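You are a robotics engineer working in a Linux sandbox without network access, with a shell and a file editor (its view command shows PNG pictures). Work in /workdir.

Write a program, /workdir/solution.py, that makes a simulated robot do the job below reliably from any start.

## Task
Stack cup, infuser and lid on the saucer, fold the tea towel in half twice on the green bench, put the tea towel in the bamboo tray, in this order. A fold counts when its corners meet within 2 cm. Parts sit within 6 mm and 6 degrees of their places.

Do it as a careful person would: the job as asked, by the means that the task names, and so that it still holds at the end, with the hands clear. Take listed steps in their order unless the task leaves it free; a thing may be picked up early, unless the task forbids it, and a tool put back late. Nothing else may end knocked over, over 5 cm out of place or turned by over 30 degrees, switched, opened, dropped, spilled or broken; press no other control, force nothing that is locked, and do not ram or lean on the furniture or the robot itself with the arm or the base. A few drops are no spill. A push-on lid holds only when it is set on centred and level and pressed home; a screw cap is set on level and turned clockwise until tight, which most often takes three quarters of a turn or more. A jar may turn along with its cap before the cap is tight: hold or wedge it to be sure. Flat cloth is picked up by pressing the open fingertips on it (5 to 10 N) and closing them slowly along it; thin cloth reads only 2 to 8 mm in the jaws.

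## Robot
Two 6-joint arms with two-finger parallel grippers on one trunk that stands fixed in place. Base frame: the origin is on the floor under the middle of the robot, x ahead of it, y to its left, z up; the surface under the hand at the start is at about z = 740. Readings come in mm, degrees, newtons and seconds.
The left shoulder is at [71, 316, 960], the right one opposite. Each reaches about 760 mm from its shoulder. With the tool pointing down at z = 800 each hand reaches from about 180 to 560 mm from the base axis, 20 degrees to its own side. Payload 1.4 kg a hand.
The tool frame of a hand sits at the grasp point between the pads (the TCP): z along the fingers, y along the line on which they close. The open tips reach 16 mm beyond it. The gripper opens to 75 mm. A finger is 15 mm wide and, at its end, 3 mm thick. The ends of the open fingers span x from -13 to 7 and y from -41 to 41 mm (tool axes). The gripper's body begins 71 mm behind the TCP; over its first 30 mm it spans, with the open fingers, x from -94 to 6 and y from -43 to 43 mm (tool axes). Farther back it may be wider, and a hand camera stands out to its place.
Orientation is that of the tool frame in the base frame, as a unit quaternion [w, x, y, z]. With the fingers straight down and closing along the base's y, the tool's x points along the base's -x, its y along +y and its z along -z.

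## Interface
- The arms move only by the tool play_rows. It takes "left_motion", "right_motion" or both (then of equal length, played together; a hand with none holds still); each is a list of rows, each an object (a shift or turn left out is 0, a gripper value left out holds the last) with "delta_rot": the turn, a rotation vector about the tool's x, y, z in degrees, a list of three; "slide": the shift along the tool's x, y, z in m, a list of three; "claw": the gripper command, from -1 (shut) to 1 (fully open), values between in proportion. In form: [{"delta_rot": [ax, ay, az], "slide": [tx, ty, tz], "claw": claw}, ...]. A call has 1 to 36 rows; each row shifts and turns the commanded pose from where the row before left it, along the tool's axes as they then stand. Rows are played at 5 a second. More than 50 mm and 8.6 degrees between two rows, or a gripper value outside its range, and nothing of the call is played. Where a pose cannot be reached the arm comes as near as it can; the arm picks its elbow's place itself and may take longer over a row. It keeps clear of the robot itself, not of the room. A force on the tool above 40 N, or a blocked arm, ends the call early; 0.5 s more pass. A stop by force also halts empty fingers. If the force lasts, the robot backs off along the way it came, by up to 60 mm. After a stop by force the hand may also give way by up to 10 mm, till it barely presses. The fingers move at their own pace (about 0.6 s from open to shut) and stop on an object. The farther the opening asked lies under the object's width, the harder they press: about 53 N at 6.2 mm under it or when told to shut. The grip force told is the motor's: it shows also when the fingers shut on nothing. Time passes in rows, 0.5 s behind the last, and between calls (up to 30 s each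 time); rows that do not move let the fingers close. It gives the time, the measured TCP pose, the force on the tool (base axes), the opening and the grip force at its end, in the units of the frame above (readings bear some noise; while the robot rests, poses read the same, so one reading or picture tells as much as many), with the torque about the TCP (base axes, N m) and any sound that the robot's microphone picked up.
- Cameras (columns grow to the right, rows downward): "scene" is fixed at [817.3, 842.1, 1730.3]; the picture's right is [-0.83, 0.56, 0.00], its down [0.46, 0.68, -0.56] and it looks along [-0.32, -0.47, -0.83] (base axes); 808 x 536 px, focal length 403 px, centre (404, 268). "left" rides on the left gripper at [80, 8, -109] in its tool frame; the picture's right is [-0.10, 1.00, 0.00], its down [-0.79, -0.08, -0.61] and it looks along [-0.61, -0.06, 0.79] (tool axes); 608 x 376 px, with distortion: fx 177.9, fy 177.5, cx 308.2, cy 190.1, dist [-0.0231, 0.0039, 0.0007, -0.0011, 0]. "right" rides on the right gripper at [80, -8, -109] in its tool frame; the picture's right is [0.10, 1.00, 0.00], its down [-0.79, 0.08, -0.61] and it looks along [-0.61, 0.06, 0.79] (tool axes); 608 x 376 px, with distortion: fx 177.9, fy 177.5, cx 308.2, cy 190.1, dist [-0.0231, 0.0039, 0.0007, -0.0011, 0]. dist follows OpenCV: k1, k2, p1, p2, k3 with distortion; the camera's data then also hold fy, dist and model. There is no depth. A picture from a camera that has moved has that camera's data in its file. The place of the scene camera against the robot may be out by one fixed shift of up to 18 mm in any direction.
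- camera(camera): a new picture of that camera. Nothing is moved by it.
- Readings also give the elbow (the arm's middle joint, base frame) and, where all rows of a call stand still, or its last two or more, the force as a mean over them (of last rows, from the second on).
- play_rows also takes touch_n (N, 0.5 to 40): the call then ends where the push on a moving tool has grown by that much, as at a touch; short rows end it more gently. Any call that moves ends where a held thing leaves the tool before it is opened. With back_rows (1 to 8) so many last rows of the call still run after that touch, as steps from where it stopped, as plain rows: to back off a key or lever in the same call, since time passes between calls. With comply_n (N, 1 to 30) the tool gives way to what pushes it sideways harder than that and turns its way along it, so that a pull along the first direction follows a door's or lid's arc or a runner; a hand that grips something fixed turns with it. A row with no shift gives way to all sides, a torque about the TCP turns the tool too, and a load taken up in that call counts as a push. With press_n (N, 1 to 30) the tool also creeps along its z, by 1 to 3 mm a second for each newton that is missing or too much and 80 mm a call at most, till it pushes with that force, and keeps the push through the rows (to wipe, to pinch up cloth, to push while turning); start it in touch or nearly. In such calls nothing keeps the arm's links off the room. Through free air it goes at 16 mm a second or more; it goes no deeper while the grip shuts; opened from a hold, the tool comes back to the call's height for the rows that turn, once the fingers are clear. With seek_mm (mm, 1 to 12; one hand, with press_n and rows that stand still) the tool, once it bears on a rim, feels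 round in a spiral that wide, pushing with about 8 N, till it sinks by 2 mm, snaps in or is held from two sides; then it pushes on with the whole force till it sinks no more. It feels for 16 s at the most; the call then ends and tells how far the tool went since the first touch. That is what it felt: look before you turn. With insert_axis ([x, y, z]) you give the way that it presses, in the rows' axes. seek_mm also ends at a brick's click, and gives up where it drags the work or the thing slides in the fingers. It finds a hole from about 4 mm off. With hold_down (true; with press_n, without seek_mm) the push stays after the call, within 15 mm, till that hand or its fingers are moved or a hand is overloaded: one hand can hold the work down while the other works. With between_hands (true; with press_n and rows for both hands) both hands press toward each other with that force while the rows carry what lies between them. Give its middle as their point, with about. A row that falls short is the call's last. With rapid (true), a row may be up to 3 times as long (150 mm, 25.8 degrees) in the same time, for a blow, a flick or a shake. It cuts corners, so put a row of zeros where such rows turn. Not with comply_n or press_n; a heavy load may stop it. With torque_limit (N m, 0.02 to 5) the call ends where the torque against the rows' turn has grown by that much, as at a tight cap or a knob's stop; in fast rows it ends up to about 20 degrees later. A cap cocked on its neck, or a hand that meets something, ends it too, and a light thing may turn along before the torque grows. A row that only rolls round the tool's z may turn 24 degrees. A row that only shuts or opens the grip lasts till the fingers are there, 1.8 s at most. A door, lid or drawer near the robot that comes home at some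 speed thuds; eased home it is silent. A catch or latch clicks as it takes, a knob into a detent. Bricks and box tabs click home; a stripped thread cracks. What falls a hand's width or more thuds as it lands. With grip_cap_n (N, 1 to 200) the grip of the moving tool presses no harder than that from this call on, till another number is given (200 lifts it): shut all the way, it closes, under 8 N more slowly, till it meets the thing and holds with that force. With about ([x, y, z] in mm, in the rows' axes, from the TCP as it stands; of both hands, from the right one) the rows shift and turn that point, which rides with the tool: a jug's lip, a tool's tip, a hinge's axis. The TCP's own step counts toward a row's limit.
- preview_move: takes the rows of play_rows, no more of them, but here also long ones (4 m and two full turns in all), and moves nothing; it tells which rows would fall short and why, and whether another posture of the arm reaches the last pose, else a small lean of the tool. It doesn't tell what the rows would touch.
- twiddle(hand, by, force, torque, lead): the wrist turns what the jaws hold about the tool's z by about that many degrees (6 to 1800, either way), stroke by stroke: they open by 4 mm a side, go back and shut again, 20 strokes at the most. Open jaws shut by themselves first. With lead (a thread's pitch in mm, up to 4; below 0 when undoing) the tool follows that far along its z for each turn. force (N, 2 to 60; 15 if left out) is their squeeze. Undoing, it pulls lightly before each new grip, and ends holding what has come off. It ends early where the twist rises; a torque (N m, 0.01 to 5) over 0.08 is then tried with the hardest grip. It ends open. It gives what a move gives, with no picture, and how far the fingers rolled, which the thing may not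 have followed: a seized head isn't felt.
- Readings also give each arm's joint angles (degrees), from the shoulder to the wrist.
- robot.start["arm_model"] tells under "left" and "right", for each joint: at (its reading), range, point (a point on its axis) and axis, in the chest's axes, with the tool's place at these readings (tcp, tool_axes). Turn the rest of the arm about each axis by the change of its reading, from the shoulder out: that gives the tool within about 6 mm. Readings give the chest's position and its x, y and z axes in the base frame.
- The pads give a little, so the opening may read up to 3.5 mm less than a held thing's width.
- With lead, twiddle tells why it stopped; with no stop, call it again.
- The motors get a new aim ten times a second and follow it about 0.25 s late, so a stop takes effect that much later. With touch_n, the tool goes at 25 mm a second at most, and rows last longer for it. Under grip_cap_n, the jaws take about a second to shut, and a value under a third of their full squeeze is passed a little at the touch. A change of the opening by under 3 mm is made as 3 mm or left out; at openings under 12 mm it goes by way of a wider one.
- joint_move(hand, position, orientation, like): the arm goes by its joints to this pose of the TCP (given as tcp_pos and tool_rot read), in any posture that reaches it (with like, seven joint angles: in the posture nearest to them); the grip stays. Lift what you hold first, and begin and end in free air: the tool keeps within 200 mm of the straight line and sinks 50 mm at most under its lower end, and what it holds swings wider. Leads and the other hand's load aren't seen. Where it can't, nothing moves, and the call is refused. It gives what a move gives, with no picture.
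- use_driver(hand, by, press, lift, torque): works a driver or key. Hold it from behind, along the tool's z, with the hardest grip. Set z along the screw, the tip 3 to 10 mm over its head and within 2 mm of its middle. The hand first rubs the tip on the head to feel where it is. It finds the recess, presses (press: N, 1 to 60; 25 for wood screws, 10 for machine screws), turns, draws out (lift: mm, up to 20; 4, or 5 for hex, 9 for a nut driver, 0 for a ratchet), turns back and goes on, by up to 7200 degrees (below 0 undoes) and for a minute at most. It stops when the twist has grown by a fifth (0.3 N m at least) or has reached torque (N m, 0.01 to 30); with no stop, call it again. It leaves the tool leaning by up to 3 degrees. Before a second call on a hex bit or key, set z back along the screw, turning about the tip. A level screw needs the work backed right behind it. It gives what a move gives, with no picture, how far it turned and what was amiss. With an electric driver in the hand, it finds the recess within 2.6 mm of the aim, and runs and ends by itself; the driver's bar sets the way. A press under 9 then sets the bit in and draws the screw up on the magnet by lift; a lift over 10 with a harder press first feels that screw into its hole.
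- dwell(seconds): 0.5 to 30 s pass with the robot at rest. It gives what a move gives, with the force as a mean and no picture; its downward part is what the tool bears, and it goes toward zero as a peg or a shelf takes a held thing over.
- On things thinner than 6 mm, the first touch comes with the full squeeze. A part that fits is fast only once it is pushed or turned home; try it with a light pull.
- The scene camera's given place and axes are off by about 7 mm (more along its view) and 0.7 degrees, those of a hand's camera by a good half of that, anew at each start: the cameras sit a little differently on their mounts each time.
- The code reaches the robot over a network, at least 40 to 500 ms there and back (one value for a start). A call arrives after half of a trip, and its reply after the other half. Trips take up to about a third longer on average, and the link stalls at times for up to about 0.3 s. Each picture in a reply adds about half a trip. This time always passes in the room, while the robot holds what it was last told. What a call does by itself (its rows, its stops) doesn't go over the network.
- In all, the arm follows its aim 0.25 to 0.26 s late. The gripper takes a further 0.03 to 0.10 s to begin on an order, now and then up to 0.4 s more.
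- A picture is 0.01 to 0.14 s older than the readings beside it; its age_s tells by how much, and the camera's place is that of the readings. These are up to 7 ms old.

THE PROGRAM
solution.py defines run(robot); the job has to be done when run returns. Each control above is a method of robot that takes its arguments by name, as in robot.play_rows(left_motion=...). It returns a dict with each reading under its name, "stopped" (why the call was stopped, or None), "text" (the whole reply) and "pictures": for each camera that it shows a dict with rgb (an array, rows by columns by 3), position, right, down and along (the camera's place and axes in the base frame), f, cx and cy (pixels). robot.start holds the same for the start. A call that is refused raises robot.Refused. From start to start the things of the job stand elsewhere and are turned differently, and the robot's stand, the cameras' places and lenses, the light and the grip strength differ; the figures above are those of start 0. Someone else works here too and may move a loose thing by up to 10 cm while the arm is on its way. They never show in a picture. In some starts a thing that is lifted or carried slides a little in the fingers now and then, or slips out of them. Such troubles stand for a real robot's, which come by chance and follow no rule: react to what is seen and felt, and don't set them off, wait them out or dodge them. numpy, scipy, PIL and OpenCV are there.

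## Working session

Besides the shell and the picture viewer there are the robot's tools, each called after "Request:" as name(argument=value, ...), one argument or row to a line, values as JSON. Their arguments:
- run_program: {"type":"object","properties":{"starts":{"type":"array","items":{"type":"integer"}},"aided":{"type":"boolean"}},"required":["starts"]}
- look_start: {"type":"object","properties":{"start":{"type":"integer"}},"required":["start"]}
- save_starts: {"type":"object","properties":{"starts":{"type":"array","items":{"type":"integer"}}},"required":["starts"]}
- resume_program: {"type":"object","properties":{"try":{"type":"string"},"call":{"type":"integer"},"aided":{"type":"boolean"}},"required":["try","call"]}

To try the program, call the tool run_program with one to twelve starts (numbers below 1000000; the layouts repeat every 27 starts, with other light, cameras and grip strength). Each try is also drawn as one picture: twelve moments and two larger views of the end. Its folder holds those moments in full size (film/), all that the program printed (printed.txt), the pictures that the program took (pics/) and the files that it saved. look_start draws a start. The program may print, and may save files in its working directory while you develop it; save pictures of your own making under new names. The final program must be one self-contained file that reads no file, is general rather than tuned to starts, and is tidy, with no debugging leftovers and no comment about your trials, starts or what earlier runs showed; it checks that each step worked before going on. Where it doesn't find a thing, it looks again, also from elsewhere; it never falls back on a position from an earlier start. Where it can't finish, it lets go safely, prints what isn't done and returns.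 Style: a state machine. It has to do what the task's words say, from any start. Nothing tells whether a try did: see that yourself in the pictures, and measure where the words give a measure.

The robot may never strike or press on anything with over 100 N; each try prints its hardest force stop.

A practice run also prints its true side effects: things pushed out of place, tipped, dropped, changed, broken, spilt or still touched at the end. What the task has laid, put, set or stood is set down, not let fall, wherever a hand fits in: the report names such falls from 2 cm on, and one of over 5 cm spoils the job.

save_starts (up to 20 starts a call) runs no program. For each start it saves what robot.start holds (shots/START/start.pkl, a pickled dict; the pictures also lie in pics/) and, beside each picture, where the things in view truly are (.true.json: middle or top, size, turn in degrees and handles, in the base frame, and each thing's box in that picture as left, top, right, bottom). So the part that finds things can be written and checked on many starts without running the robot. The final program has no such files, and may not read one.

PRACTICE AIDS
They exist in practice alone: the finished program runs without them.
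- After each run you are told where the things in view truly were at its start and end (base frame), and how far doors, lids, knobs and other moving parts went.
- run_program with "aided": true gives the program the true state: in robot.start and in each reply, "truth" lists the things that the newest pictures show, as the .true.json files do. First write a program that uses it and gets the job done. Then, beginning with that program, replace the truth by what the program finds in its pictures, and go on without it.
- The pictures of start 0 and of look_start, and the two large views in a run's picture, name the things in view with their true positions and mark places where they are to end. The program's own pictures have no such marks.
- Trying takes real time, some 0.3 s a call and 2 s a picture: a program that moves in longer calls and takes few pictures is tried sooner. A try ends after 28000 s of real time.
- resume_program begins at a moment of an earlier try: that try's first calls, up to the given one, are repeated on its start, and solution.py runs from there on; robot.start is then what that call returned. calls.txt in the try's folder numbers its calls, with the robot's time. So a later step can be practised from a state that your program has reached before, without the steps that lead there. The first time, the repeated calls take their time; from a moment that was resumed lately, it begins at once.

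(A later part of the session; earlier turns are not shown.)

```bash
cd /workdir; cat src/d_outlines.py; cat src/f_stack.py; cat solution.py dev/build.py dev/hooks.py dev/rec.py
```

```text
# ---------------------------------------------------------------------------- the towel and the tray

class Outline:
    """A flat thing with four corners: near right, far right, far left, near left."""

    def __init__(self, corners):
        self.corners = corners
        self.middle = corners.mean(0)
        self.depths = norm(corners[[1, 2]] - corners[[0, 3]])
        self.widths = norm(corners[[3, 2]] - corners[[0, 1]])
        self.ahead = unit(np.cross(corners[2] + corners[3] - corners[0] - corners[1], UP)
                          + corners[1] + corners[2] - corners[0] - corners[3])
        self.yaw = heading(self.ahead)

    @classmethod
    def find(cls, pictures, bench, colour, thickness, mark=None):
        """The largest patch of a colour on the bench, if need be near pixels of a second one."""
        plan = Plan(bench.p, BENCH_HALF - 4, 4.0)
        patch = plan.mean(pictures, colour, thickness / 2) > 0.5
        if mark:
            marks = cv2.blur(plan.mean(pictures, mark, thickness / 2), (13, 13))
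            patch &= marks > 0.12
        patch = cv2.morphologyEx(patch.astype(np.uint8), cv2.MORPH_CLOSE, np.ones((3, 3)))
        patch = cv2.morphologyEx(patch, cv2.MORPH_OPEN, np.ones((7, 7)))
        _, labels, stats, _ = cv2.connectedComponentsWithStats(patch)
        areas = stats[1:, cv2.CC_STAT_AREA] * plan.cell ** 2
        if not (areas > 8000).any():
            return None
        box = cv2.boxPoints(cv2.minAreaRect(
            plan.xy[labels == 1 + np.argmax(areas)].astype(np.float32)))
        order = np.argsort([wrap(heading(corner - box.mean(0))) for corner in box])
        corners = np.array([at(corner, 0) for corner in box[order]])
        turns = [cls(np.roll(corners, k, axis=0)) for k in range(4)]
        return min(turns, key=lambda turned: abs(turned.yaw)).fit(pictures, colour, thickness, 12)

    def fit(self, pictures, colour, thickness, spread):
        """The outline, with corners that may be off by about so much, refined on its edges."""
        steps = np.linspace(0.08, 0.92, 22)[:, None, None]
        shares = ((1 - steps) * np.eye(4) + steps * np.roll(np.eye(4), 1, axis=1)).reshape(-1, 4)
        sides = np.tile(np.roll(self.corners, -1, axis=0) - self.corners, (len(steps), 1))

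        def moved(shifts):
            return self.corners + np.c_[shifts.reshape(4, 2), np.zeros(4)]

        def rim(picture, shifts):
            points = shares @ moved(shifts)
            averted = np.cross(sides, picture.pose.p - points)[:, 2] > 0
            return points + thickness * averted[:, None] * UP

        def residuals(shifts):
            return np.concatenate([
                ((picture.project(rim(picture, shifts)[rows]) - pixels) * normal).sum(1)
                for picture, (rows, pixels, normal) in zip(pictures, found)])

        shifts = np.zeros(8)
        for reach, scale in ((8, 3.0), (5, 1.5), (3, 1.0)):
            found = [picture.edges(rim(picture, shifts), rim(picture, shifts) + unit(sides), reach,
                                   getattr(picture, colour)) for picture in pictures]
            if sum(len(edges[0]) for edges in found) < 15:
                break
            shifts = robust_fit(residuals, shifts, 0, np.eye(8) / spread ** 2, scale)[0]
        return Outline(moved(shifts))

    def point(self, ahead, left):
        """The point so far ahead of and to the left of the middle, by shares of the half sides."""
        weights = np.prod(1 + rectangle([ahead, left])[:, :2], axis=1) / 4
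        return weights @ self.corners


# ---------------------------------------------------------------------------- stacking

Grip = namedtuple("Grip", "radius depth opening release widths")
GRIPS = {CUP: Grip(34.0, 22.0, 30.0, 17.0, (0.8, 11.0)),
         INFUSER: Grip(0.0, 9.0, 67.0, 11.0, (51.0, 66.0)),
         LID: Grip(0.0, 14.5, 45.0, 19.0, (10.0, 20.0))}
FINGERTIP = np.array([[7.0, 0, TIP], [-8.0, 0, TIP]])
HOVER = 60.0
BORNE_OUT = 0.5
SWINGS = (0, 15, -15, 30, -30, 50, -50, 70, -70, 90, -90)


def grip_pose(part, yaw, tilt, side):
    """The tool's pose on a part that stands at the origin: on its middle, or on its rim."""
    grip, R = GRIPS[part], pointing_down(yaw, tilt)
    lowest = (FINGERTIP @ R.T)[:, 2].min()
    middle = R @ [-1.5 - 0.15 * grip.depth, 0, TIP - 0.5 * grip.depth]
    return Pose(np.r_[side * grip.radius * R[:2, 1] - middle[:2],
                      part.height - grip.depth - lowest], R)


class Stacker:
    """Finds the parts of the tea set and sets them on each other with the left hand."""

    hand = "left"

    def __init__(self, body):
        self.body = body
        self.where = {}
        self.handle = 0.0
        self.stacked = 1
        self.held = self.taken_at = None

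    @property
    def part(self):
        return STACK[self.stacked]

    @property
    def base(self):
        return STACK[self.stacked - 1]

    def blocks(self, *but):
        """The parts as things to keep clear of."""
        blocks = [Block(pose.p, 0.0, part.radius, pose.p[2] + part.height)
                  for part, pose in self.where.items() if part not in but]
        if CUP in self.where and CUP not in but:
            cup = self.where[CUP].p
            blocks.append(Block(cup + 50 * towards(self.handle), 0.0, 17.0, cup[2] + 62))
        return blocks

    def find_all(self, pictures):
        """Find the stack so far and the loose parts."""
        plan = Plan(self.body.calibration.bench.p, BENCH_HALF - 15, 5.0)
        places = plan.xy.reshape(-1, 2)
        for part in (SAUCER, CUP, LID, INFUSER):
            if part in STACK[1:self.stacked]:
                pose = upright(at(self.where[SAUCER].p, part.seat))
            else:
                pose, likeness = part.search(pictures, places)
                if likeness < 0.35:
                    raise Trouble(f"the {part.name} is not to be seen")
                pose = part.fit(pictures, pose, 8, 1, 0.1)[0]
                places = places[norm(places - pose.p[:2]) > part.radius + 20]
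            self.where[part] = pose
            part.hide(pictures, pose)
            if part is CUP and self.stacked == 1:
                self.handle = find_handle(pictures, pose)

    def measure(self, part, picture, sideways, upward, tilt=1.0):
        """Fit a standing part near where it was, past the others. Returns the pose found."""
        was, eye = self.where[part], picture.pose.p
        for other, pose in self.where.items():
            aside = norm(pose.p[:2] - was.p[:2]) > 25
            if norm(pose.p - eye) < norm(was.p - eye) if aside else other.seat > part.seat:
                other.hide([picture], pose)
        pose, share = part.fit([picture], was, sideways, upward, tilt)
        note("measure", part.name, share, pose.p - was.p, slant(pose))
        if share < BORNE_OUT:
            raise Trouble(f"the {part.name} is not where it was")
        self.where[part] = upright(pose.p)
        return pose

    def strain(self, tool, rise, opening):
        """How awkward it is to take a pose and to rise from it; infinite where it can't be done."""
        poses = [tool, tool.shifted(rise * UP)]
        if not all(in_reach(self.hand, pose, 3.0) for pose in poses):
            return np.inf
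        others = self.blocks(self.part, *STACK[:self.stacked])
        room = min(room_for(self.hand, tool, opening, others) + 4, room_for(
            self.hand, tool, opening, self.blocks(self.part) + [BENCH_BLOCK], fingers=False))
        if room < 5:
            return np.inf
        stretch = max(inverse(self.hand, pose)[1] for pose in poses)
        q = inverse(self.hand, tool)[0]
        return 2 * max(0, 30 - room) + max(0, stretch + 35) + 0.1 * (abs(q[4] - 90) + abs(q[5]))

    def ways_to_seat(self, held):
        """Poses of the part in its seat, turned so that the hand gets there; the best first."""
        seat = self.where[self.base].p + (self.part.seat - self.base.seat) * UP
        yaw = bearing(self.hand, seat) - heading(held.inverse().R[:, 1]) + 90
        poses = [Pose(seat, rot_z(yaw + more)) for more in SWINGS]
        ways = [(self.strain(pose @ held.inverse(), self.part.entry + 30, GRIPS[self.part].opening),
                 pose) for pose in poses]
        return sorted(ways, key=lambda way: way[0])

    def choose_grip(self):
        """The tool's pose on the part with which both taking it and seating it come easiest."""
        part, foot = self.part, self.where[self.part]
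        choices = []
        for tilt in range(0, 67, 3):
            for side in (1, -1) if part is CUP else (0,):
                seating = self.ways_to_seat(grip_pose(part, 0, tilt, side).inverse())[0][0]
                for more in SWINGS if np.isfinite(seating) else ():
                    yaw = bearing(self.hand, foot.p) + more
                    if part is not CUP or abs(wrap(yaw + 90 * side - self.handle)) > 65:
                        grip = grip_pose(part, yaw, tilt, side)
                        taking = self.strain(foot @ grip, HOVER, GRIPS[part].opening)
                        choices.append((taking + seating + 0.6 * tilt, grip, (tilt, more, side)))
        choices.sort(key=lambda choice: choice[0])
        for strain, grip, what in choices[:12]:
            tool = foot @ grip
            if np.isfinite(strain) and self.body.can({self.hand: swing(
                    self.hand, self.body.pose(self.hand), tool.shifted(HOVER * UP), 20, 8) + [tool]}):
                note("grip", part.name, what, strain)
                return grip
        raise Trouble(f"the {part.name} is out of reach")

    def take(self):
        """Grip the next part and lift it a little."""
        body, hand, part = self.body, self.hand, self.part
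        grip, tool = GRIPS[part], self.choose_grip()

        def over(height):
            return (self.where[part] @ tool).shifted(height * UP)

        body.travel({hand: over(HOVER)}, self.blocks(), grip.opening)
        self.measure(part, body.look(hand), 18, 5)
        body.lead({hand: [over(grip.depth + 10)]}, speed=80)
        self.measure(part, body.look(hand), 6, 3)
        body.settle({hand: over(grip.depth + 5)})
        body.lead({hand: [over(2)]}, speed=40)
        self.measure(part, body.look(hand), 4, 3)
        body.settle({hand: over(0)}, 1.0, 3)
        note("at grip", body.pose(hand).p - over(0).p)
        body.grip([hand], 0, 6.0)
        self.taken_at = self.where[part]
        self.held = body.pose(hand).inverse() @ self.taken_at
        note("closed", body.opening(hand), body.pose(hand).p - over(0).p)
        self.check_grip()
        stacked = norm(self.taken_at.p[:2] - self.where[self.base].p[:2]) < 25
        body.lead({hand: [body.pose(hand).shifted((25 + stacked * part.entry) * UP)]}, speed=60)
        self.see_held()

    def check_grip(self):
        low, high = GRIPS[self.part].widths
        if not low < self.body.opening(self.hand) < high:
            raise Trouble(f"the {self.part.name} is not in the grip")

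    def see_held(self):
        """Measure how the part sits in the hand, in which it may have slid or swung."""
        self.check_grip()
        picture = self.body.look(self.hand)
        tool, pad = self.body.pose(self.hand), upright([0, 0, TIP - 6])
        fits = []
        for angle in (0, 4, -4, 8, -8, 14, -14):
            swung = tool @ Pose(pad.p, rot_y(angle)) @ pad.inverse() @ self.held
            pose, share = self.part.fit([picture], swung, 5, 8, 4)
            fits.append((share - 0.004 * abs(angle), pose))
        share, pose = max(fits, key=lambda fit: fit[0])
        note("held", self.part.name, share, (tool @ self.held).twist_to(pose), slant(pose))
        if share < 0.8 * BORNE_OUT:
            raise Trouble(f"the {self.part.name} has shifted in the grip")
        self.held, self.where[self.part] = tool.inverse() @ pose, pose
        return picture

    def carrying(self, goal, height):
        """The part's poses on its way to a goal: level at this height, then up beside the goal."""
        start = self.body.pose(self.hand) @ self.held
        way = goal.p[:2] - start.p[:2]
        share = np.clip(1 - (self.part.radius + SAUCER.radius) / (norm(way) + 1e-6), 0, 1)
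        beside, top = start.p[:2] + share * way, max(height, goal.p[2] - BENCH_Z)
        low = [at(start.p, height), at(beside, height)] if share else []
        corners = np.array([start.p, *low, at(beside, top), at(goal.p, top), goal.p])
        along = np.r_[0, np.cumsum(norm(np.diff(corners, axis=0)) + 1e-3)]
        marks = np.unique(np.r_[along, np.linspace(0, along[-1], 14)])[1:]
        spin = start.twist_to(goal)[3:]
        return [Pose(np.array([np.interp(mark, along, column) for column in corners.T]),
                     turn(spin * mark / along[-1]) @ start.R) for mark in marks]

    def carry(self, goals):
        """Bring the part to the first of these poses it can reach, no higher than it has to."""
        hand, part, others = self.hand, self.part, self.blocks(self.part)
        skirt = rings((65 if part is CUP else part.radius, 0), (0, 0), step=6)
        for goal in goals:
            for height in (25, 45, 75, 95, 115):
                feet = self.carrying(goal, height)
                path = [foot @ self.held.inverse() for foot in feet]
                load = np.vstack([np.c_[foot.apply(skirt), np.zeros(len(skirt))] for foot in feet])
                if (all(block.gaps(load).min() > 7 for block in others)
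                        and all(in_reach(hand, pose, 0.0) for pose in path)
                        and min(room_for(hand, pose, self.body.opening(hand), others)
                                for pose in path) > 5 and self.body.can({hand: path})):
                    note("carry", height)
                    self.body.lead({hand: path}, speed=130, spin=30)
                    return goal
        raise Trouble(f"no free way for the {part.name}")

    def seat(self):
        """Carry the held part to the stack, line it up, lower it and let go."""
        body, hand, part, base = self.body, self.hand, self.part, self.base
        ways = [pose.shifted((part.entry + 22) * UP)
                for strain, pose in self.ways_to_seat(self.held)[:5] if np.isfinite(strain)]
        turned = self.carry(ways).R

        def over(height):
            foot = self.where[base].p + (part.seat - base.seat + height) * UP
            return Pose(foot, turned) @ self.held.inverse()

        self.measure(base, self.see_held(), 12, 4)
        for _ in range(4):
            body.lead({hand: [over(part.entry + 5)]}, speed=50)
            body.settle({hand: over(part.entry + 5)}, 1.0, 2)
            self.measure(base, self.see_held(), 4, 2)
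            off = over(part.entry + 5).p - body.pose(hand).p
            note("off", off)
            if norm(off[:2]) < 1.2:
                break
        for height in (*np.linspace(part.entry, 1, 2 + int(part.entry / 20)), -2.5):
            body.move({hand: [over(height)]}, speed=30)
            note("down", body.pose(hand).p - over(0).p, body.state[hand + "_wrist_force"])
        self.see_held()
        note("before release", self.where[part].p - self.where[base].p)
        self.let_go()
        self.stacked += 1

    def let_go(self):
        """Open the fingers and draw them up and clear."""
        body, hand, part = self.body, self.hand, self.part
        foot = body.pose(hand) @ self.held
        self.where[part], self.held = upright(foot.p), None
        if part is CUP:
            self.handle += heading(foot.R[:, 0])
        body.grip([hand], body.opening(hand) + GRIPS[part].release, 5.0)
        body.move({hand: [body.pose(hand).shifted(50 * UP)]}, speed=60)

    def put_back(self):
        """Set the held part down where it was taken, or else where it is, and let go."""
        body, hand = self.body, self.hand
        if (body.pose(hand) @ self.held).p[2] > self.taken_at.p[2] + 10:
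            try:
                self.carry([self.taken_at.shifted(22 * UP)])
            except Trouble as trouble:
                print(trouble)
            drop = (body.pose(hand) @ self.held).p[2] - BENCH_Z + 3
            body.move({hand: [body.pose(hand).shifted(-drop * UP)]}, speed=25, touch_n=8)
        self.let_go()

    def sits_well(self):
        """Whether the topmost part sits level, centred and fully down."""
        part, picture = self.base, self.body.look(self.hand)
        pose = self.measure(part, picture, 8, 6, 6)
        off = pose.p - self.measure(SAUCER, picture, 8, 4).p - part.seat * UP
        note("SEATED", part.name, off, slant(pose))
        return norm(off[:2]) < 4.5 and off[2] < 3.5 and slant(pose) < 4.5

    def follow_stack(self, pictures):
        """Find the saucer anew, and with it what stands on it."""
        for part in STACK[self.stacked:]:
            part.hide(pictures, self.where[part])
        places = Plan(self.where[SAUCER].p, (130, 130), 4.0).xy.reshape(-1, 2)
        pose, likeness = SAUCER.search(pictures, places)
        if likeness < 0.3:
            raise Trouble("the saucer is not to be seen")
        pose = SAUCER.fit(pictures, pose, 8, 1, 0.1)[0]
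        for part in STACK[:self.stacked]:
            self.where[part] = upright(at(pose.p, part.seat))
import sys;sys.path.insert(0,'/workdir/dev')
from core import *
from rec import Rec
import hooks,traceback
def run(robot):
    r=Rec(robot);hooks.CTX['rec']=r;b=r.body=Body(r);s=Stacker(b)
    def survey():
        pics=[]
        for x,z,tl,yw in((300,980,0,0),(400,950,28,15)):
            b.travel({'left':Pose(np.array([x,300.,z]),pointing_down(yw,tl)),'right':Pose(np.array([x,-300.,z]),pointing_down(-yw,tl))},s.blocks(),75)
            pics+=[b.look('left'),b.look('scene')]
        s.find_all(pics);note('found',[w.p for w in s.where.values()],s.handle)
    try:
        survey();tries=0
        while s.stacked<4 and tries<3:
            try:
                s.take();s.seat()
                try:
                    if not s.sits_well(): note('BAD SEAT')
                except Trouble as t: note('NOCHECK',t)
            except Trouble as t:
                note('TROUBLE',t,b.opening('left'));tries+=1;b.look('scene')
                if s.held is not None and b.opening('left')>1: s.put_back()
                s.held=None;b.move({'left':[b.pose('left').shifted(40*UP)]});survey()
        b.move({'left':[b.pose('left').shifted(30*UP)]});b.look('left');b.look('scene')
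    except Exception: traceback.print_exc(file=sys.stdout)
    r.save()
import glob,sys,re
src=''.join(open(f).read() for f in sorted(glob.glob('/workdir/src/[a-z]_*.py')))
open('/workdir/dev/core.py','w').write(src+'\nfrom hooks import note\n')
if len(sys.argv)>1:
    import ast
    lines=src.split('\n');drop=set()
    for n in ast.walk(ast.parse(src)):
        if isinstance(n,ast.Expr) and isinstance(n.value,ast.Call) and getattr(n.value.func,'id','')=='note': drop|=set(range(n.lineno-1,n.end_lineno))
    open('/workdir/solution.py','w').write('\n'.join(l for i,l in enumerate(lines) if i not in drop))
"""Development only: notes and truth."""
import numpy as np
CTX={}
def fmt(a):
    if isinstance(a,(float,np.floating)): return f'{a:.2f}'
    if isinstance(a,(np.ndarray,list)):
        try: return str(np.round(np.asarray(a,float),1).tolist()).replace(' ','')
        except Exception: return str(a)
    return str(a)
def note(*a):
    r=CTX.get('rec')
    if r is not None: r.tag=str(a[0])
    if CTX.get('quiet'): return
    if r is None: return print(*map(fmt,a))
    line=' '.join([f"[{len(r.log)} {r.last['t']:.0f}]",*map(fmt,a)])
    open('notes.txt','a').write(line+'\n')
    if str(a[0]).isupper(): print(line)
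"""Recorder proxy for experiments."""
import pickle,time,numpy as np
class Rec:
    def __init__(s,robot):
        s.r=robot;s.start=robot.start;s.Refused=robot.Refused;s.log=[];s.pics=[];s.last=robot.start;s.tag='';s.truth=robot.start.get('truth');s.t0=time.time();s.body=None
    def __getattr__(s,name):
        f=getattr(s.r,name)
        def g(**k):
            r=f(**k)
            if 'truth' in r: s.truth=r['truth']
            if 't' in r: s.last=r
            s.log.append((name,k,{a:b for a,b in r.items() if a!='pictures'},s.tag))
            if name=='camera':
                c=k['camera'];p=dict(r['pictures'][c]);p.update(cam=c,tag=s.tag,call=len(s.log),truth=r.get('truth'),state={a:b for a,b in s.last.items() if a not in('pictures','truth')})
                if s.body is not None: p['x']=s.body.calibration.x.copy();p['P']=s.body.calibration.P.copy();p['chroma']=dict(s.body.chroma)
                s.pics.append(p)
            return r
        return g
    def things(s):
        t=s.truth;t=t['things'] if isinstance(t,dict) and 'things' in t else t
        return {x['name']:x for x in t}
    def show(s,tag,*hands):
        r=s.last;o=f"[{len(s.log)}] {tag} t={r['t']} real={time.time()-s.t0:.0f}"
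        for h in hands: o+=f" | {h[0]} {s.body.pose(h).p.round(1)} F={r[h+'_wrist_force']} w={r[h+'_width']} g={r[h+'_grasp_force']}"
        print(o,r['stopped'] or '')
    def save(s): pickle.dump({'log':s.log,'pics':s.pics,'start':s.start},open('data.pkl','wb'))
```

```bash
cd /workdir; cat dev/xp.py; cat dev/xq.py; cat dev/tutil.py
```

```text
import sys;sys.path.insert(0,'/workdir/dev')
from core import *
from rec import Rec
import os,time
np.set_printoptions(precision=1,suppress=True,linewidth=200)
START=int(os.getcwd().split('start')[-1].split('_')[0]) if 'start' in os.getcwd() else -1
def ok(h,p,m=3):
    q,o=inverse(h,p);return o<-2 and (q>JOINT_LOW+m).all() and (q<JOINT_HIGH-m).all()
def tiltfor(h,p,yaw,lo=0,lean=0):
    for t in range(lo,66,2):
        if ok(h,Pose(p,pointing_down(yaw,t,lean))): return t
def tip(p,R,h=0): return Pose(at(p,h)-16*R[:,2],R)
class X:
    def __init__(s,robot):
        s.r=Rec(robot);s.b=Body(s.r);s.r.body=s.b
    def towel(s,tag,*cams):
        r=s.r;r.tag=tag;s.b.look('scene');t=r.things().get('tea towel')
        for h in cams:
            s.b.look(h);t=t or r.things().get('tea towel')
        if not t: print(tag,'no truth');return
        C=np.array(t['own_corners']);print(f'[{len(r.log)}]',tag,C.astype(int).tolist(),t['top_z'],t['lies_open'],'d01,32,03,12',np.array([norm(C[i]-C[j]) for i,j in((0,1),(3,2),(0,3),(1,2))]));return C
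    def views(s,c):
        for x,z,tl,yw in((300,950,5,0),(420,930,15,-30)):
            s.b.move({h:[Pose(np.array([x,c[1]+230*SIDE[h],z]),pointing_down(yw*SIDE[h],tl))] for h in HANDS})
            for h in HANDS: s.b.look(h)
    def pinch(s,G,W,force=7,rows=8,look=True,above=60):
        b,r=s.b,s.r;H=list(G)
        up=lambda d:{h:G[h].shifted(d*UP) for h in H}
        b.move({h:[up(above)[h]] for h in H},opening=W);r.tag='above'
        for h in H: b.look(h)
        b.move({h:[up(10)[h]] for h in H},speed=100);b.settle(up(10),1.0);r.show('low',*H)
        ax={'insert_axis':(-UP@G[H[0]].R).tolist()}
        b.move({h:[up(3)[h]] for h in H},speed=40)
        b.play({h:[{}]*7 for h in H},press_n=force,**ax);r.show('press',*H);r.tag='press'
        if look:
            for h in H: b.look(h)
        for k in range(5):
            st=b.grip(H,0,max(2,int(rows*b.opening(H[0])/W)),press_n=force,**ax);r.show('pinch',*H)
            if not st: break
        r.tag='pinch'
        if look:
            for h in H: b.look(h)
def variant():
    import fcntl
    with open('/workdir/dev/queue.txt','r+') as f:
        fcntl.flock(f,fcntl.LOCK_EX);L=f.read().split('\n');f.seek(0);f.truncate();f.write('\n'.join(L[1:]))
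    print('VARIANT',L[0]);return eval(L[0])
def resumed(robot,run):
    import pickle
    p=[p for p in pickle.load(open(f'/workdir/runs/{run}/data.pkl','rb'))['pics'] if 'x' in p][-1]
    x=X.__new__(X);x.r=Rec(robot);b=x.b=x.r.body=Body.__new__(Body);b.robot=x.r;b.state=robot.start;b.chroma=p['chroma']
    b.calibration=Calibration([0,0]);b.calibration.x=p['x'];b.calibration.P=p['P'];return x
def fit(h,p,yaw,z,lo=0,lean=0):
    for t in range(lo,66,2):
        q=tip(p,pointing_down(yaw,t,lean),z)
        if ok(h,q,5): return q
    raise Exception('reach')
def swung(h,p,R,z,axis=None):
    if axis is None: axis=np.cross(unit((np.array(p[:2])-SHOULDER[h][:2]).tolist()+[0]),UP)
    for s in range(0,66,2):
        q=tip(p,turn(s*axis)@R,z)
        if ok(h,q,5): return q
    raise Exception('reach')
def arc(run,top,low,n=7):
    a=np.linspace(0,np.arccos(low/top),n+1)[1:];return list(zip(run*np.sin(a)/np.sin(a[-1]),top*np.cos(a)))
def squeeze(b,H,goal,step,**k):
    for _ in range(5):
        w={h:b.opening(h) for h in H};n=max(2,int(max(abs(v-goal) for v in w.values())/step))
        st=b.play({h:[{'claw':claw(o),'delta_rot':[0,0,.02*(-1)**i]} for i,o in enumerate(np.linspace(w[h],goal,n+1)[1:])]+[{}]*2 for h in H},**k)
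        if not st: break
def pinch2(x,G,W=75,F=7,step=3.75,above=60):
    b,r=x.b,x.r;H=list(G);up=lambda d:{h:G[h].shifted(d*UP) for h in H}
    b.move({h:[up(above)[h],up(12)[h]] for h in H},opening=W);b.settle(up(10),1.0);b.move({h:[up(4)[h]] for h in H},speed=40)
    ax={'insert_axis':(-UP@G[H[0]].R).tolist()}
    b.play({h:[{}]*6 for h in H},press_n=F,**ax);p0={h:b.pose(h).p for h in H};M=[r.last[h+'_moment'] for h in H]
    squeeze(b,H,0,step,press_n=F,**ax)
    print('pinch off',[(p0[h]-G[h].p).round(1).tolist() for h in H],'drift',[(b.pose(h).p-p0[h]).round(1).tolist() for h in H],'M',M,'w',[b.opening(h) for h in H],'g',[r.last[h+'_grasp_force'] for h in H])
def laypath(hang,low=12,drag=25):
    """(run,height) for tips; hang = cloth below the tips"""
    return [(0,hang+28),(95,hang-12),(95+.35*hang,.68*hang),(95+.62*hang,.33*hang),(95+.8*hang,low+4),(95+.8*hang+drag,low)]
def gaps(C): return max(norm(a-b) for a in C for b in C).round(1)
def fold1(x,W=60,F=6,inset=40,x0=None):
    b,r=x.b,x.r
    C=x.towel('start');c=C.mean(0);x.views(c)
    bench=b.calibration.bench.p;edge=bench[0]-350;wall=bench[1]-258
    ex=unit(C[1]+C[2]-C[0]-C[3]);ex[2]=0;ey=np.cross(UP,ex);yaw=heading(ex)
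    pts={'right':(C[0]+C[1])/2+inset*ey,'left':(C[2]+C[3])/2-inset*ey}
    pinch2(x,{h:tip(pts[h],pointing_down(yaw-90*SIDE[h],0)) for h in HANDS},W=W,F=F);C=x.towel('pinched',*HANDS)
    print('leaves',[((C[i]-b.pose(h).p)@ex).round(1) for i,h in enumerate(['right','right','left','left'])])
    half=norm(pts['left']-pts['right'])/2;hang=156-W/2
    x0=x0 or max(edge+60,285);cy=wall+228+22
    P=lambda cx,y,z,yw,l=0:{h:swung(h,np.array([cx,y,0])+SIDE[h]*half*rot_z(yw)[:,1],rot_z(yw)@rot_y(l)@pointing_down(-90*SIDE[h],0),z) for h in HANDS}
    def go(L,**k):
        Q=[P(*a) for a in L];st=b.move({h:[q[h] for q in Q] for h in HANDS},**k)
        if st: print(st)
    e=x0+hang
    go([(c[0],c[1],60,yaw),(c[0]*.7+.3*(e-220),c[1],hang,yaw/2),(e-220,cy,hang+42,0)],speed=120);x.towel('top',*HANDS)
    go([(e-130,cy,hang-2,0),(e-75,cy,.72*hang,0),(e-40,cy,.38*hang,0),(e-18,cy,18,0),(e,cy,10,0)],speed=120)
    squeeze(b,HANDS,45,12)
    b.move({h:[b.pose(h).shifted(40*UP+np.array([15,0,0])),b.pose(h).shifted(130*UP)] for h in HANDS},speed=150)
    return x.towel('strip',*HANDS)
def fold2(x,C,u=35,tl=10,F=5,H=195,run=265,dx=0):
    b,r=x.b,x.r;h='right';wall=b.calibration.bench.p[1]-258
    A=(C[0]+C[1])/2;B=(C[2]+C[3])/2;ey=unit(B-A);ey[2]=0;ex=np.cross(ey,UP);yaw=heading(ex)
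    m=(A+B)/2+u*ex;R=pointing_down(yaw,tl)
    b.move({'left':[Pose(np.array([400,m[1]+330,930.]),pointing_down(-70,35))],'right':[swung(h,m,R,100)]})
    pinch2(x,{h:tip(m,R)},F=F);C=x.towel('pinched2',*HANDS);print('leaves',(C-b.pose(h).p)@ey)
    v0=max(0,wall+65+run-m[1])
    P=lambda v,z,l=0,k=1:swung(h,m+v*ey+k*dx*ex,turn(l*ex)@R,z)
    b.move({h:[P(0,70,k=0),P(v0*.4,140,k=.5),P(v0,H)]},speed=100);b.settle({h:P(v0,H)},3);r.show('top',h);print('dir',b.pose(h).R[:,2]*57);x.towel('top2',*HANDS)
    k=run/265
    b.move({h:[P(v0-55*k,H-3),P(v0-120*k,.9*H),P(v0-178*k,.68*H,5)]},speed=100);x.towel('laying2',*HANDS)
    b.move({h:[P(v0-222*k,.38*H,12),P(v0-245*k,.15*H,20),P(v0-255*k,12,20),P(v0-run,10,20)]},speed=100);r.show('down',h)
    squeeze(b,[h],45,10);end=b.pose(h)
    b.move({h:[end.shifted(45*UP-10*ey),end.shifted(120*UP+60*ey)]},speed=150)
    C=x.towel('fold2',*HANDS);print('GAP',gaps(C));return C
from xp import *
def I(a): return np.round(np.asarray(a)).astype(int).tolist()
def corners(x,tag,*cams):
    r=x.r;r.tag=tag;x.b.look('scene');t=r.things().get('tea towel')
    for h in cams:
        x.b.look(h);t=t or r.things().get('tea towel')
    x.t=t
    for k in range(len(r.pics)-1,-1,-1):
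        g=r.pics[k].get('truth');g=g and {a['name']:a for a in (g['things'] if isinstance(g,dict) else g)}.get('green bench')
        if g: break
    return x.b.calibration.bench.apply(np.array(t['own_corners'])-g['top'])
def pinch3(x,G,W,F,step,above=60):
    b,r=x.b,x.r;H=list(G);up=lambda d:{h:G[h].shifted(d*UP) for h in H}
    b.move({h:[up(above)[h],up(12)[h]] for h in H},opening=W);b.settle(up(10),1.0);b.move({h:[up(4)[h]] for h in H},speed=40)
    ax={'insert_axis':(-UP@G[H[0]].R).tolist()}
    b.play({h:[{}]*6 for h in H},press_n=F,**ax)
    squeeze(b,H,0,step,press_n=F,**ax)
    return [b.opening(h) for h in H]
def f1(x,W=48,F=7,step=10,inset=40):
    b,r=x.b,x.r
    x.views(corners(x,'start').mean(0));C=C0=corners(x,'start');c=C.mean(0)
    bench=b.calibration.bench.p;edge=bench[0]-350;wall=bench[1]-258
    ex=unit(C[1]+C[2]-C[0]-C[3]);ex[2]=0;ey=np.cross(UP,ex);yaw=heading(ex)
    pts={'right':(C[0]+C[1])/2+inset*ey,'left':(C[2]+C[3])/2-inset*ey}
    w=pinch3(x,{h:tip(pts[h],pointing_down(yaw-90*SIDE[h],0)) for h in HANDS},W,F,step);C=corners(x,'pinched')
    s=f"F1 w{w} moved{I((C-C0)@ex)}"
    half=norm(pts['left']-pts['right'])/2;hang=138
    x0=max(edge+60,285);cy=wall+228+40
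    P=lambda cx,y,z,yw,l=0:{h:swung(h,np.array([cx,y,0])+SIDE[h]*half*rot_z(yw)[:,1],rot_z(yw)@rot_y(l)@pointing_down(-90*SIDE[h],0),z) for h in HANDS}
    def go(L,**k):
        Q=[P(*a) for a in L];st=b.move({h:[q[h] for q in Q] for h in HANDS},**k)
        if st: print(st)
    e=x0+hang
    go([(c[0],c[1],60,yaw),(c[0]*.7+.3*(e-220),c[1],hang,yaw/2),(e-220,cy,hang+42,0)],speed=120);C=corners(x,'top');s+=f" hangz{I(C[:,2]-740)}"
    go([(e-130,cy,hang-2,0),(e-75,cy,.72*hang,0),(e-40,cy,.38*hang,0),(e-18,cy,18,0),(e,cy,10,0)],speed=120)
    squeeze(b,HANDS,45,12)
    b.move({h:[b.pose(h).shifted(40*UP+np.array([15,0,0])),b.pose(h).shifted(130*UP)] for h in HANDS},speed=150)
    C=corners(x,'strip',*HANDS);print(f'[{len(r.log)}]',s,'-> top-bottom',I(C[0]-C[1]),I(C[3]-C[2]),x.t['top_z']);return C
def f2(x,C,W=75,step=3.75,u=35,tl=10,F=5,H=195,run=265,dx=0):
    b,r=x.b,x.r;h='right';wall=b.calibration.bench.p[1]-258;C0=C
    A=(C[0]+C[1])/2;B=(C[2]+C[3])/2;ey=unit(B-A);ey[2]=0;ex=np.cross(ey,UP);yaw=heading(ex)
    m=(A+B)/2+u*ex;R=pointing_down(yaw,tl)
    b.move({'left':[Pose(np.array([400,m[1]+330,930.]),pointing_down(-70,35))],'right':[swung(h,m,R,100)]})
    w=pinch3(x,{h:tip(m,R)},W,F,step);C=corners(x,'pinched2',h);s=f"F2 w{w} moved{I((C-C0)@ey)}"
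    v0=max(0,wall+65+run-m[1])
    P=lambda v,z,l=0,k=1:swung(h,m+v*ey+k*dx*ex,turn(l*ex)@R,z)
    b.move({h:[P(0,70,k=0)]},speed=100);C=corners(x,'part2');s+=f" at70{I((C-b.pose(h).p)@ey)}"
    b.move({h:[P(v0*.4,140,k=.5),P(v0,H)]},speed=100);b.settle({h:P(v0,H)},3);C=corners(x,'top2','left')
    k=run/265
    b.move({h:[P(v0-55*k,H-3),P(v0-120*k,.9*H),P(v0-178*k,.68*H,5),P(v0-222*k,.38*H,12),P(v0-245*k,.15*H,20),P(v0-255*k,12,20),P(v0-run,10,20)]},speed=100)
    squeeze(b,[h],45,10);end=b.pose(h)
    b.move({h:[end.shifted(45*UP-10*ey),end.shifted(120*UP+60*ey)]},speed=150)
    C=corners(x,'fold2',*HANDS);print(f'[{len(r.log)}]',s,'->',I((C-C.mean(0))[:,:2]),'GAP',gaps(C),x.t['top_z']);return C,ex,ey
def bite(x,h,inner,out,R,W,F=7):
    b=x.b;G=tip(inner+W/2*out,R)
    b.move({h:[G.shifted(70*UP),G.shifted(18*UP)]},opening=W);b.settle({h:G.shifted(16*UP)},1.0);b.move({h:[G.shifted(8*UP)]},speed=40)
    ax={'insert_axis':(-UP@R).tolist()}
    b.play({h:[{}]*6},press_n=F,**ax)
    for _ in range(5):
        w=b.opening(h);n=max(2,int(w/5));d=(-out*w/2/n)@R/1000
        st=b.play({h:[{'claw':claw(o),'slide':d.tolist(),'delta_rot':[0,0,.02*(-1)**i]} for i,o in enumerate(np.linspace(w,0,n+1)[1:])]+[{}]*2},press_n=F,**ax)
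        if not st: break
    return b.opening(h)
def carry(x,C,ex,ey,u=65,a=32,lean=0,H=250):
    b,r=x.b,x.r;h='right';tray=b.calibration.bench.p+[-150,-370,0];c=C.mean(0);e=(C-c)@ey
    R=turn(lean*ex)@pointing_down(heading(ex),0);p=c+u*ex+(e.min()-a)*ey;W=min(75,e.max()-e.min()+a+12)
    R=swung(h,p+W/2*ey,R,0,ey*-1).R
    w=bite(x,h,p,ey,R,W);C=corners(x,'bite',*HANDS);s=f"CARRY w{w} gap{gaps(C)}"
    P=lambda q,z,yw=0:swung(h,q,rot_z(yw)@R,z)
    b.move({h:[P(p-10*ey,60),P(p-60*ey,150),P(p-150*ey,H)]},speed=120);C=corners(x,'hang','left');s+=f" hang{gaps(C)}"
    T=lambda v:np.array([tray[0]-144+v,tray[1]+u-78,0]);yw=-90-heading(ex)
    b.move({h:[P((p-150*ey+T(30))/2,H,yw/2),P(T(20),H,yw)]},speed=120);C=corners(x,'over')
    b.move({h:[P(T(30),205,yw),P(T(90),180,yw),P(T(160),130,yw),P(T(205),70,yw),P(T(222),30,yw),P(T(230),18,yw)]},speed=100);C=corners(x,'laid',h)
    squeeze(b,[h],36,8);end=b.pose(h)
    b.move({h:[end.shifted(-50*end.R[:,2]),end.shifted(150*UP+np.array([-80,0,0]))]},speed=120)
    C=corners(x,'end',h);print(f'[{len(r.log)}]',s,'->',I((C-C.mean(0))[:,:2]),'GAP',gaps(C),x.t['top_z'],x.t['lies_open'],'outline',I((np.array(x.t['corners'])-tray)[:,:2]))

def zfold(x,C,u=72,a=35,tl=25,H=400,lead=25,top=200,low=16,over=0,s0=20):
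    b,r=x.b,x.r;h='right'
    A=(C[0]+C[1])/2;B=(C[2]+C[3])/2;ey=unit(B-A);ey[2]=0;ex=np.cross(ey,UP);yaw=heading(ex)
    p=A+u*ex+a*ey;R=pointing_down(yaw,tl);L=norm(B-A)-a
    b.move({'left':[Pose(np.array([480,B[1]+130,930.]),pointing_down(-100,30))],'right':[swung(h,p,R,100)]})
    w=bite(x,h,p,-ey,R,a+10);C=corners(x,'bite',h);s=f"Z w{w} bite{I((C[:2]-b.pose(h).p)@ey)}"
    def P(v,z,l=0):
        for k in range(0,70,2):
            for dt in (0,5,10,15):
                q=tip(p+v*ey,turn((l+k)*ex)@pointing_down(yaw,tl+dt),z)
                if ok(h,q,5): return q
        raise Exception(('reach',v,z))
    b.move({h:[P(0,40),P(s0*.3,150),P(s0*.6,280),P(s0,H)]},speed=120);C=corners(x,'hang','left');s+=f" hang{I(C[2:]-at(p,0))}"
    f=s0+L-H+10
    b.move({h:[P(f+lead+30,H-8),P(f+lead+(L-310),310),P(f+lead+(L-top),top)]},speed=120);C=corners(x,'half','left');s+=f" half{I(C[2:]-at(p,0))}"
    foot=(C[2]+C[3])/2;v=(foot-p)@ey+a-over;dx=((foot-p)@ex+u)*ex;c=(foot-p)@ey+(L+a)/2;rad=c-v
    Q=lambda ang,k,z=0:P(c-k*rad*np.cos(np.radians(ang)),z+k*rad*np.sin(np.radians(ang))).shifted(dx*(1-ang/90))
    b.move({h:[Q(75,.97),Q(55,.95),Q(35,.95),Q(18,.96),Q(0,.97,low+8),Q(0,1,low)]},speed=100);C=corners(x,'down',h,'left');s+=f" down{I((C-C.mean(0))[:,:2])}"
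    squeeze(b,[h],40,8);end=b.pose(h)
    b.move({h:[end.shifted(-50*end.R[:,2]),end.shifted(130*UP)]},speed=120)
    C=corners(x,'fold2',*HANDS);print(f'[{len(r.log)}]',s,'->',I((C-C.mean(0))[:,:2]),'GAP',gaps(C),x.t['top_z']);return C,ex,ey
def reach(h,p,R,z,ax,m=5):
    best=None
    across=np.cross(ax,UP)
    for l in sorted(range(-60,61,5),key=abs):
        for t in sorted(range(-30,31,5),key=abs):
            c=abs(l)*.4+abs(t)+1e-3*(l*l+t*t)
            if best and c>=best[0]: break
            q=tip(p,turn(l*ax)@turn(t*across)@R,z)
            if ok(h,q,m): best=(c,q,l,t);break
    if not best: raise Exception(('reach',h,p,z))
    LOG.append((h[0],best[2],best[3]));return best[1]
LOG=[]
def g1(x,W=48,F=7,step=10,inset=35,tn=25,tf=32,d=-1,apart=15):
    b,r=x.b,x.r
    x.views(corners(x,'start').mean(0));C=C0=corners(x,'start');c=C.mean(0)
    bench=b.calibration.bench.p;edge=bench[0]-350;wall=bench[1]-258
    ex=unit(C[1]+C[2]-C[0]-C[3]);ex[2]=0;ey=np.cross(UP,ex);yaw=heading(ex)
    far,near=('left','right') if c[1]>-20 else ('right','left')
    pts={near:(C[0]+C[3])/2+inset*ex,far:(C[1]+C[2])/2-inset*ex};tl={near:tn,far:tf};sg={near:-1,far:1}
    G={h:tip(pts[h],pointing_down(yaw,tl[h])) for h in HANDS};print('far',far,[ok(h,G[h]) for h in HANDS])
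    b.move({h:[reach(h,pts[h]+SIDE[h]*60*ey,G[h].R,120,ex)] for h in HANDS})
    w=pinch3(x,G,W,F,step);C=corners(x,'pinched')
    s=f"G1 w{w} moved{I((C-C0)@ey)}"
    half=norm(pts['left']-pts['right'])/2+2;hang=210
    cx=max(edge+15,285)+inset+half
    P=lambda cx,y,z,yw:{h:reach(h,np.array([cx,y,0])+sg[h]*half*towards(yw),pointing_down(yw,tl[h],apart*SIDE[h]),z,towards(yw)) for h in HANDS}
    def go(L,**k):
        Q=[P(*a) for a in L];st=b.move({h:[q[h] for q in Q] for h in HANDS},**k)
        if st or 'reach' in r.last['text']: print(st,[l for l in r.last['text'].split('\n') if 'reach' in l])
    e=np.clip(-20,wall+150,wall+290)+d*114
    go([(c[0],c[1],60,yaw),((c[0]+cx)/2,c[1],hang-20,yaw/2),(cx,e-d*(hang+82),hang+42,0)],speed=120);C=corners(x,'top');s+=f" hangz{I(C[:,2]-740)}"
    go([(cx,e-d*(hang-8),hang-2,0),(cx,e-d*.54*hang,.72*hang,0),(cx,e-d*.26*hang,.38*hang,0),(cx,e-d*18,18,0),(cx,e,10,0)],speed=120)
    squeeze(b,HANDS,45,12)
    b.move({h:[b.pose(h).shifted(40*UP+np.array([0,d*15,0])),reach(h,b.pose(h).p+[0,SIDE[h]*60,0],pointing_down(0,tl[h]),130,ex)] for h in HANDS},speed=150)
    C=corners(x,'half',*HANDS);print(f'[{len(r.log)}]',s,'->',I(C[0]-C[3]),I(C[1]-C[2]),x.t['top_z'],I(C[:,:2]));print([l for l in LOG if l[2]]);return C
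def g2(x,C,Ws=48,Wo=48,F=7,step=10,ins=25,ino=35,tl=22,first=0,d=1,hang=136,lean=0,low=10,e=None):
    b,r=x.b,x.r;C0=C
    bench=b.calibration.bench.p;edge=bench[0]-350
    A=(C[0]+C[3])/2;B=(C[1]+C[2])/2;ex=unit(B-A);ex[2]=0;ey=np.cross(UP,ex);yaw=heading(ex);m=(A+B)/2
    sp,op,sg='right','left',-1
    pts={op:m+sg*ino*ey,sp:m+sg*(222-ins)*ey}
    G={h:tip(pts[h],pointing_down(yaw-90*SIDE[h],tl)) for h in HANDS}
    b.move({h:[G[h].shifted(120*UP+SIDE[h]*50*ey),G[h].shifted(50*UP)] for h in HANDS})
    if first:
        w=pinch3(x,{sp:G[sp]},Ws,F,step,30)
        b.move({sp:[G[sp].shifted(first*UP)]},speed=60);corners(x,'first',op)
        w+=pinch3(x,{op:G[op]},Wo,F,step,30)
    else: w=pinch3(x,G,Ws,F,step,30)
    C=corners(x,'pinched2',*HANDS);s=f"G2 w{w} moved{I((C-C0)@ex)}"
    half=norm(pts['left']-pts['right'])/2+1;c=(pts['left']+pts['right'])/2
    P=lambda cx,z,l=0,yw=0:{h:reach(h,np.array([cx,c[1],0])+SIDE[h]*half*rot_z(yw)[:,1],rot_y(d*l)@pointing_down(yw-90*SIDE[h],tl),z,rot_z(yw)[:,1]) for h in HANDS}
    def go(L,**k):
        Q=[P(*a) for a in L];st=b.move({h:[q[h] for q in Q] for h in HANDS},**k)
        if st or 'reach' in r.last['text']: print(st,[l for l in r.last['text'].split('\n') if 'reach' in l])
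    e=e or max(edge+40,290)+hang
    go([(c[0],60,0,yaw),(c[0]*.7+.3*(e-d*220),hang,0,yaw/2),(e-d*220,hang+42)],speed=120);C=corners(x,'top2',*HANDS);s+=f" hangz{I(C[:,2]-740)}"
    go([(e-d*130,hang-2,.3*lean),(e-d*75,.72*hang,.6*lean),(e-d*40,.38*hang,.9*lean),(e-d*18,20,lean),(e,low,lean)],speed=120);C=corners(x,'down2');s+=f" down {gaps(C)}"
    squeeze(b,HANDS,30 if lean<25 else 14,12);print([b.pose(h).p+16*b.pose(h).R[:,2] for h in HANDS])
    b.move({h:[b.pose(h).shifted(-40*b.pose(h).R[:,2]+np.array([d*8,0,0])),reach(h,c+SIDE[h]*150*ey,pointing_down(-90*SIDE[h],tl),130,ey)] for h in HANDS},speed=150)
    C=corners(x,'fold2',*HANDS);print(f'[{len(r.log)}]',s,'->',I((C-C.mean(0))[:,:2]),'GAP',gaps(C),x.t['top_z']);return C
def carry2(x,C,side=-1,u=78,a=35,lean=8,H=250,F=7,run=(20,25,70,150,195,212,220)):
    b,r=x.b,x.r;h='right';tray=b.calibration.bench.p+[-150,-370,0];c=C.mean(0);c[2]=740
    ex,ey=np.eye(3)[:2];out=side*ey
    edge=c+u*ex+(0 if side>0 else -218)*ey;p=edge-a*out;W=a+14
    R=rot_x(-side*lean)@pointing_down(0,0)
    for t in range(0,40,5):
        R=rot_x(-side*lean)@pointing_down(0,t)
        if ok(h,tip(p+W/2*out,R,40),5): break
    b.move({'left':[Pose(np.array([400,c[1]+230,930.]),pointing_down(-90,30))],'right':[reach(h,p,R,110,ex)]})
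    w=bite(x,h,p,out,R,W,F);C=corners(x,'bite',*HANDS);s=f"CARRY t{t} w{w} gap{gaps(C)} {I((C-b.pose(h).p)@ey)}"
    P=lambda q,z,yw=0:reach(h,q,rot_z(yw)@R,z,towards(yw))
    b.move({h:[P(p,60),P(p-40*out,150),P(p-100*out,H)]},speed=120);C=corners(x,'hang','left');s+=f" hang{gaps(C)}"
    T=lambda v:np.array([tray[0]+side*(v-144),tray[1]+u-78,0]);yw=-90
    b.move({h:[P((p-100*out+T(30))/2,H,yw/2),P(T(run[0]),H,yw)]},speed=120);C=corners(x,'over');s+=f" z{I(C[:,2]-740)}"
    b.move({h:[P(T(v),z,yw) for v,z in zip(run[1:],(205,180,125,65,30,17))]},speed=100);C=corners(x,'laid',h);s+=f" laid{gaps(C)}"
    squeeze(b,[h],36,8);end=b.pose(h)
    b.move({h:[end.shifted(-50*end.R[:,2]),end.shifted(150*UP-side*80*ex)]},speed=120)
    C=corners(x,'end',h);print(f'[{len(r.log)}]',s,'->',I((C-C.mean(0))[:,:2]),'GAP',gaps(C),x.t['top_z'],x.t['lies_open'],'outline',I((b.calibration.bench.apply(np.array(x.t['corners'])-[595,0,740])-tray)[:,:2]))
def rows_of(poses,widths):
    return [{'slide':((q.p-p.p)@p.R/1000).tolist(),'delta_rot':(turn_of(p.R.T@q.R)+[0,0,.02*(-1)**i]).tolist(),'claw':claw(w)} for i,(p,q,w) in enumerate(zip(poses,poses[1:],widths))]
def bite2(x,h,inner,out,R0,W,F=7,hh=7,lmax=20,step=4):
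    b=x.b;ax=np.cross(out,UP)*-1
    def pose(w):
        l=min(lmax,np.degrees(np.arctan2(hh,w+3)));T=turn(l*ax);R=T@R0
        return Pose(at(inner,hh)+w/2*(T@out)-16*R[:,2],R)
    G=pose(W);assert (pose(W).R[:,2]@out)<0.01 or True
    b.move({h:[G.shifted(60*UP),G.shifted(14*UP)]},opening=W);b.settle({h:G.shifted(12*UP)},1.0);b.move({h:[G.shifted(4*UP)]},speed=40)
    b.play({h:[{}]*6},press_n=F,insert_axis=(-UP@G.R).tolist());print('pressed',b.pose(h).p-G.p,x.r.last[h+'_moment']);corners(x,'press',h)
    for _ in range(5):
        w=b.opening(h);ws=np.linspace(w,0,max(2,int(w/step))+1)
        st=b.play({h:rows_of([pose(max(v,6)) for v in ws],ws[1:])+[{}]*2},press_n=F,insert_axis=(-UP@b.pose(h).R).tolist())
        if not st: break
    return b.opening(h)
def carry3(x,C,a=48,hh=7,lmax=20,H=285,F=7,dg=-55):
    b,r=x.b,x.r;h='right';tray=b.calibration.bench.p+[-150,-370,0];c=C.mean(0);c[2]=740
    out=-towards(dg);p=c-a*out;W=a+16;R=pointing_down(dg+90,0)
    b.move({'left':[Pose(np.array([420,c[1]+200,900.]),pointing_down(-110,30))],'right':[reach(h,p,R,110,towards(dg+90))]})
    w=bite2(x,h,p,out,R,W,F,hh,lmax);C=corners(x,'bite',*HANDS);s=f"CARRY w{w} gap{gaps(C)} {I(C-b.pose(h).p)}"
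    P=lambda q,z,yw=0:reach(h,q,rot_z(yw)@R,z,towards(dg+90+yw))
    b.move({h:[P(p,60),P(p-50*out,160),P(p-130*out,H)]},speed=120);C=corners(x,'hang','left');s+=f" hang{gaps(C)}"
    yw=-90;fw=rot_z(yw)@out;T=lambda v:tray+(136-a+v)*fw
    b.move({h:[P((p-130*out+T(-240))/2,H,yw/2),P(T(-255),H,yw)]},speed=120);C=corners(x,'over')
    b.move({h:[P(T(v),z,yw) for v,z in ((-245,245),(-190,220),(-100,160),(-35,85),(-8,35),(0,18))]},speed=100);C=corners(x,'laid',h);s+=f" laid{gaps(C)}"
    squeeze(b,[h],40,8);end=b.pose(h)
    b.move({h:[end.shifted(-50*end.R[:,2]),end.shifted(150*UP-80*fw)]},speed=120)
    C=corners(x,'end',h);print(f'[{len(r.log)}]',s,'->',I((C-C.mean(0))[:,:2]),'GAP',gaps(C),x.t['top_z'],x.t['lies_open'],'outline',I((b.calibration.bench.apply(np.array(x.t['corners'])-[595,0,740])-tray)[:,:2]))
import sys,pickle,json,time;sys.path.insert(0,'/workdir/dev')
from core import *
np.set_printoptions(precision=2,suppress=True,linewidth=200)
def campose(p):
    u,_,v=np.linalg.svd(np.c_[p['right'],p['down'],p['along']]);return Pose(np.array(p['position']),u@v)
def readpose(st,h,p=None):
    R=Rotation.from_quat(st[h+'_tool_rot'],scalar_first=True).as_matrix()
    return Pose(np.array(st[h+'_tcp_pos']),R)
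def shot(s):
    d=pickle.load(open(f'/workdir/shots/{s}/start.pkl','rb'));T={}
    for c in['scene','left','right']:
        T.update({x['name']:x for x in json.load(open(f'/workdir/shots/{s}/pics/000_{c}.true.json'))['things']})
    return d,T
def tr(r):
    t=r['truth'] if isinstance(r,dict) and 'truth' in r else r;t=t['things'] if isinstance(t,dict) and 'things' in t else t
    return {x['name']:x for x in t}
def grid(ims,cols,name='/tmp/a.png',k=1):
    ims=[np.clip(i,0,255).astype(np.uint8) for i in ims];h=max(i.shape[0] for i in ims);w=max(i.shape[1] for i in ims)
    ims=[np.pad(i if i.ndim==3 else np.dstack([i]*3),((0,h-i.shape[0]),(0,w-i.shape[1]),(0,0))) for i in ims]
    while len(ims)%cols: ims.append(ims[0]*0)
    m=np.vstack([np.hstack(ims[i:i+cols]) for i in range(0,len(ims),cols)])
    if k!=1: m=cv2.resize(m,None,fx=k,fy=k,interpolation=cv2.INTER_AREA if k<1 else cv2.INTER_CUBIC)
    cv2.imwrite(name,m[...,::-1])
def dots(im,uv,col=(255,0,0),r=1):
    for u in np.reshape(uv,(-1,2)): cv2.circle(im,(int(round(np.clip(u[0],-999,9999))),int(round(np.clip(u[1],-999,9999)))),r,col,-1)
NAMES={'saucer':'SAUCER','infuser cup':'CUP','cup lid':'LID','steel infuser':'INFUSER'}
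def true_foot(T,n):
    c=np.array(T[n]['centre'],float);c[2]=T[n]['foot_top_z'][0]
    return c-15*towards(T[n]['yaw']) if n=='infuser cup' else c
def replay(run):
    import glob
    d=pickle.load(open(sorted(glob.glob(f'/workdir/runs/{run}*/data.pkl'),key=len)[0],'rb'));st=d['start']
    class R:pass
    r=R();r.start=st;b=Body(r)
    for p in d['pics']:
        b.state=p['state'];yield b,p,b.develop(p['cam'],p)
def overlay(P,part,pose,k=4,half=70,reach=3,true=None):
    c=P.project(pose.apply([[0,0,part.height/2]]))[0].astype(int);o=c-half
    im=np.pad(np.clip(P.rgb*1.3,0,255).astype(np.uint8),((200,200),(200,200),(0,0)))[o[1]+200:o[1]+200+2*half,o[0]+200:o[0]+200+2*half]
    im=cv2.resize(im,None,fx=k,fy=k,interpolation=cv2.INTER_CUBIC);f=lambda uv:(uv-o+.5)*k-.5
    dots(im,f(P.project(pose.apply(part.contour(P,pose)))),(255,255,0),1)
    if part.mouth: dots(im,f(P.project(pose.apply(rings(part.mouth,step=2)))),(255,255,0),1)
    dots(im,f(part.edges(P,pose,reach)[1]),(255,0,0),1)
    return np.ascontiguousarray(im[::-1,::-1])
```

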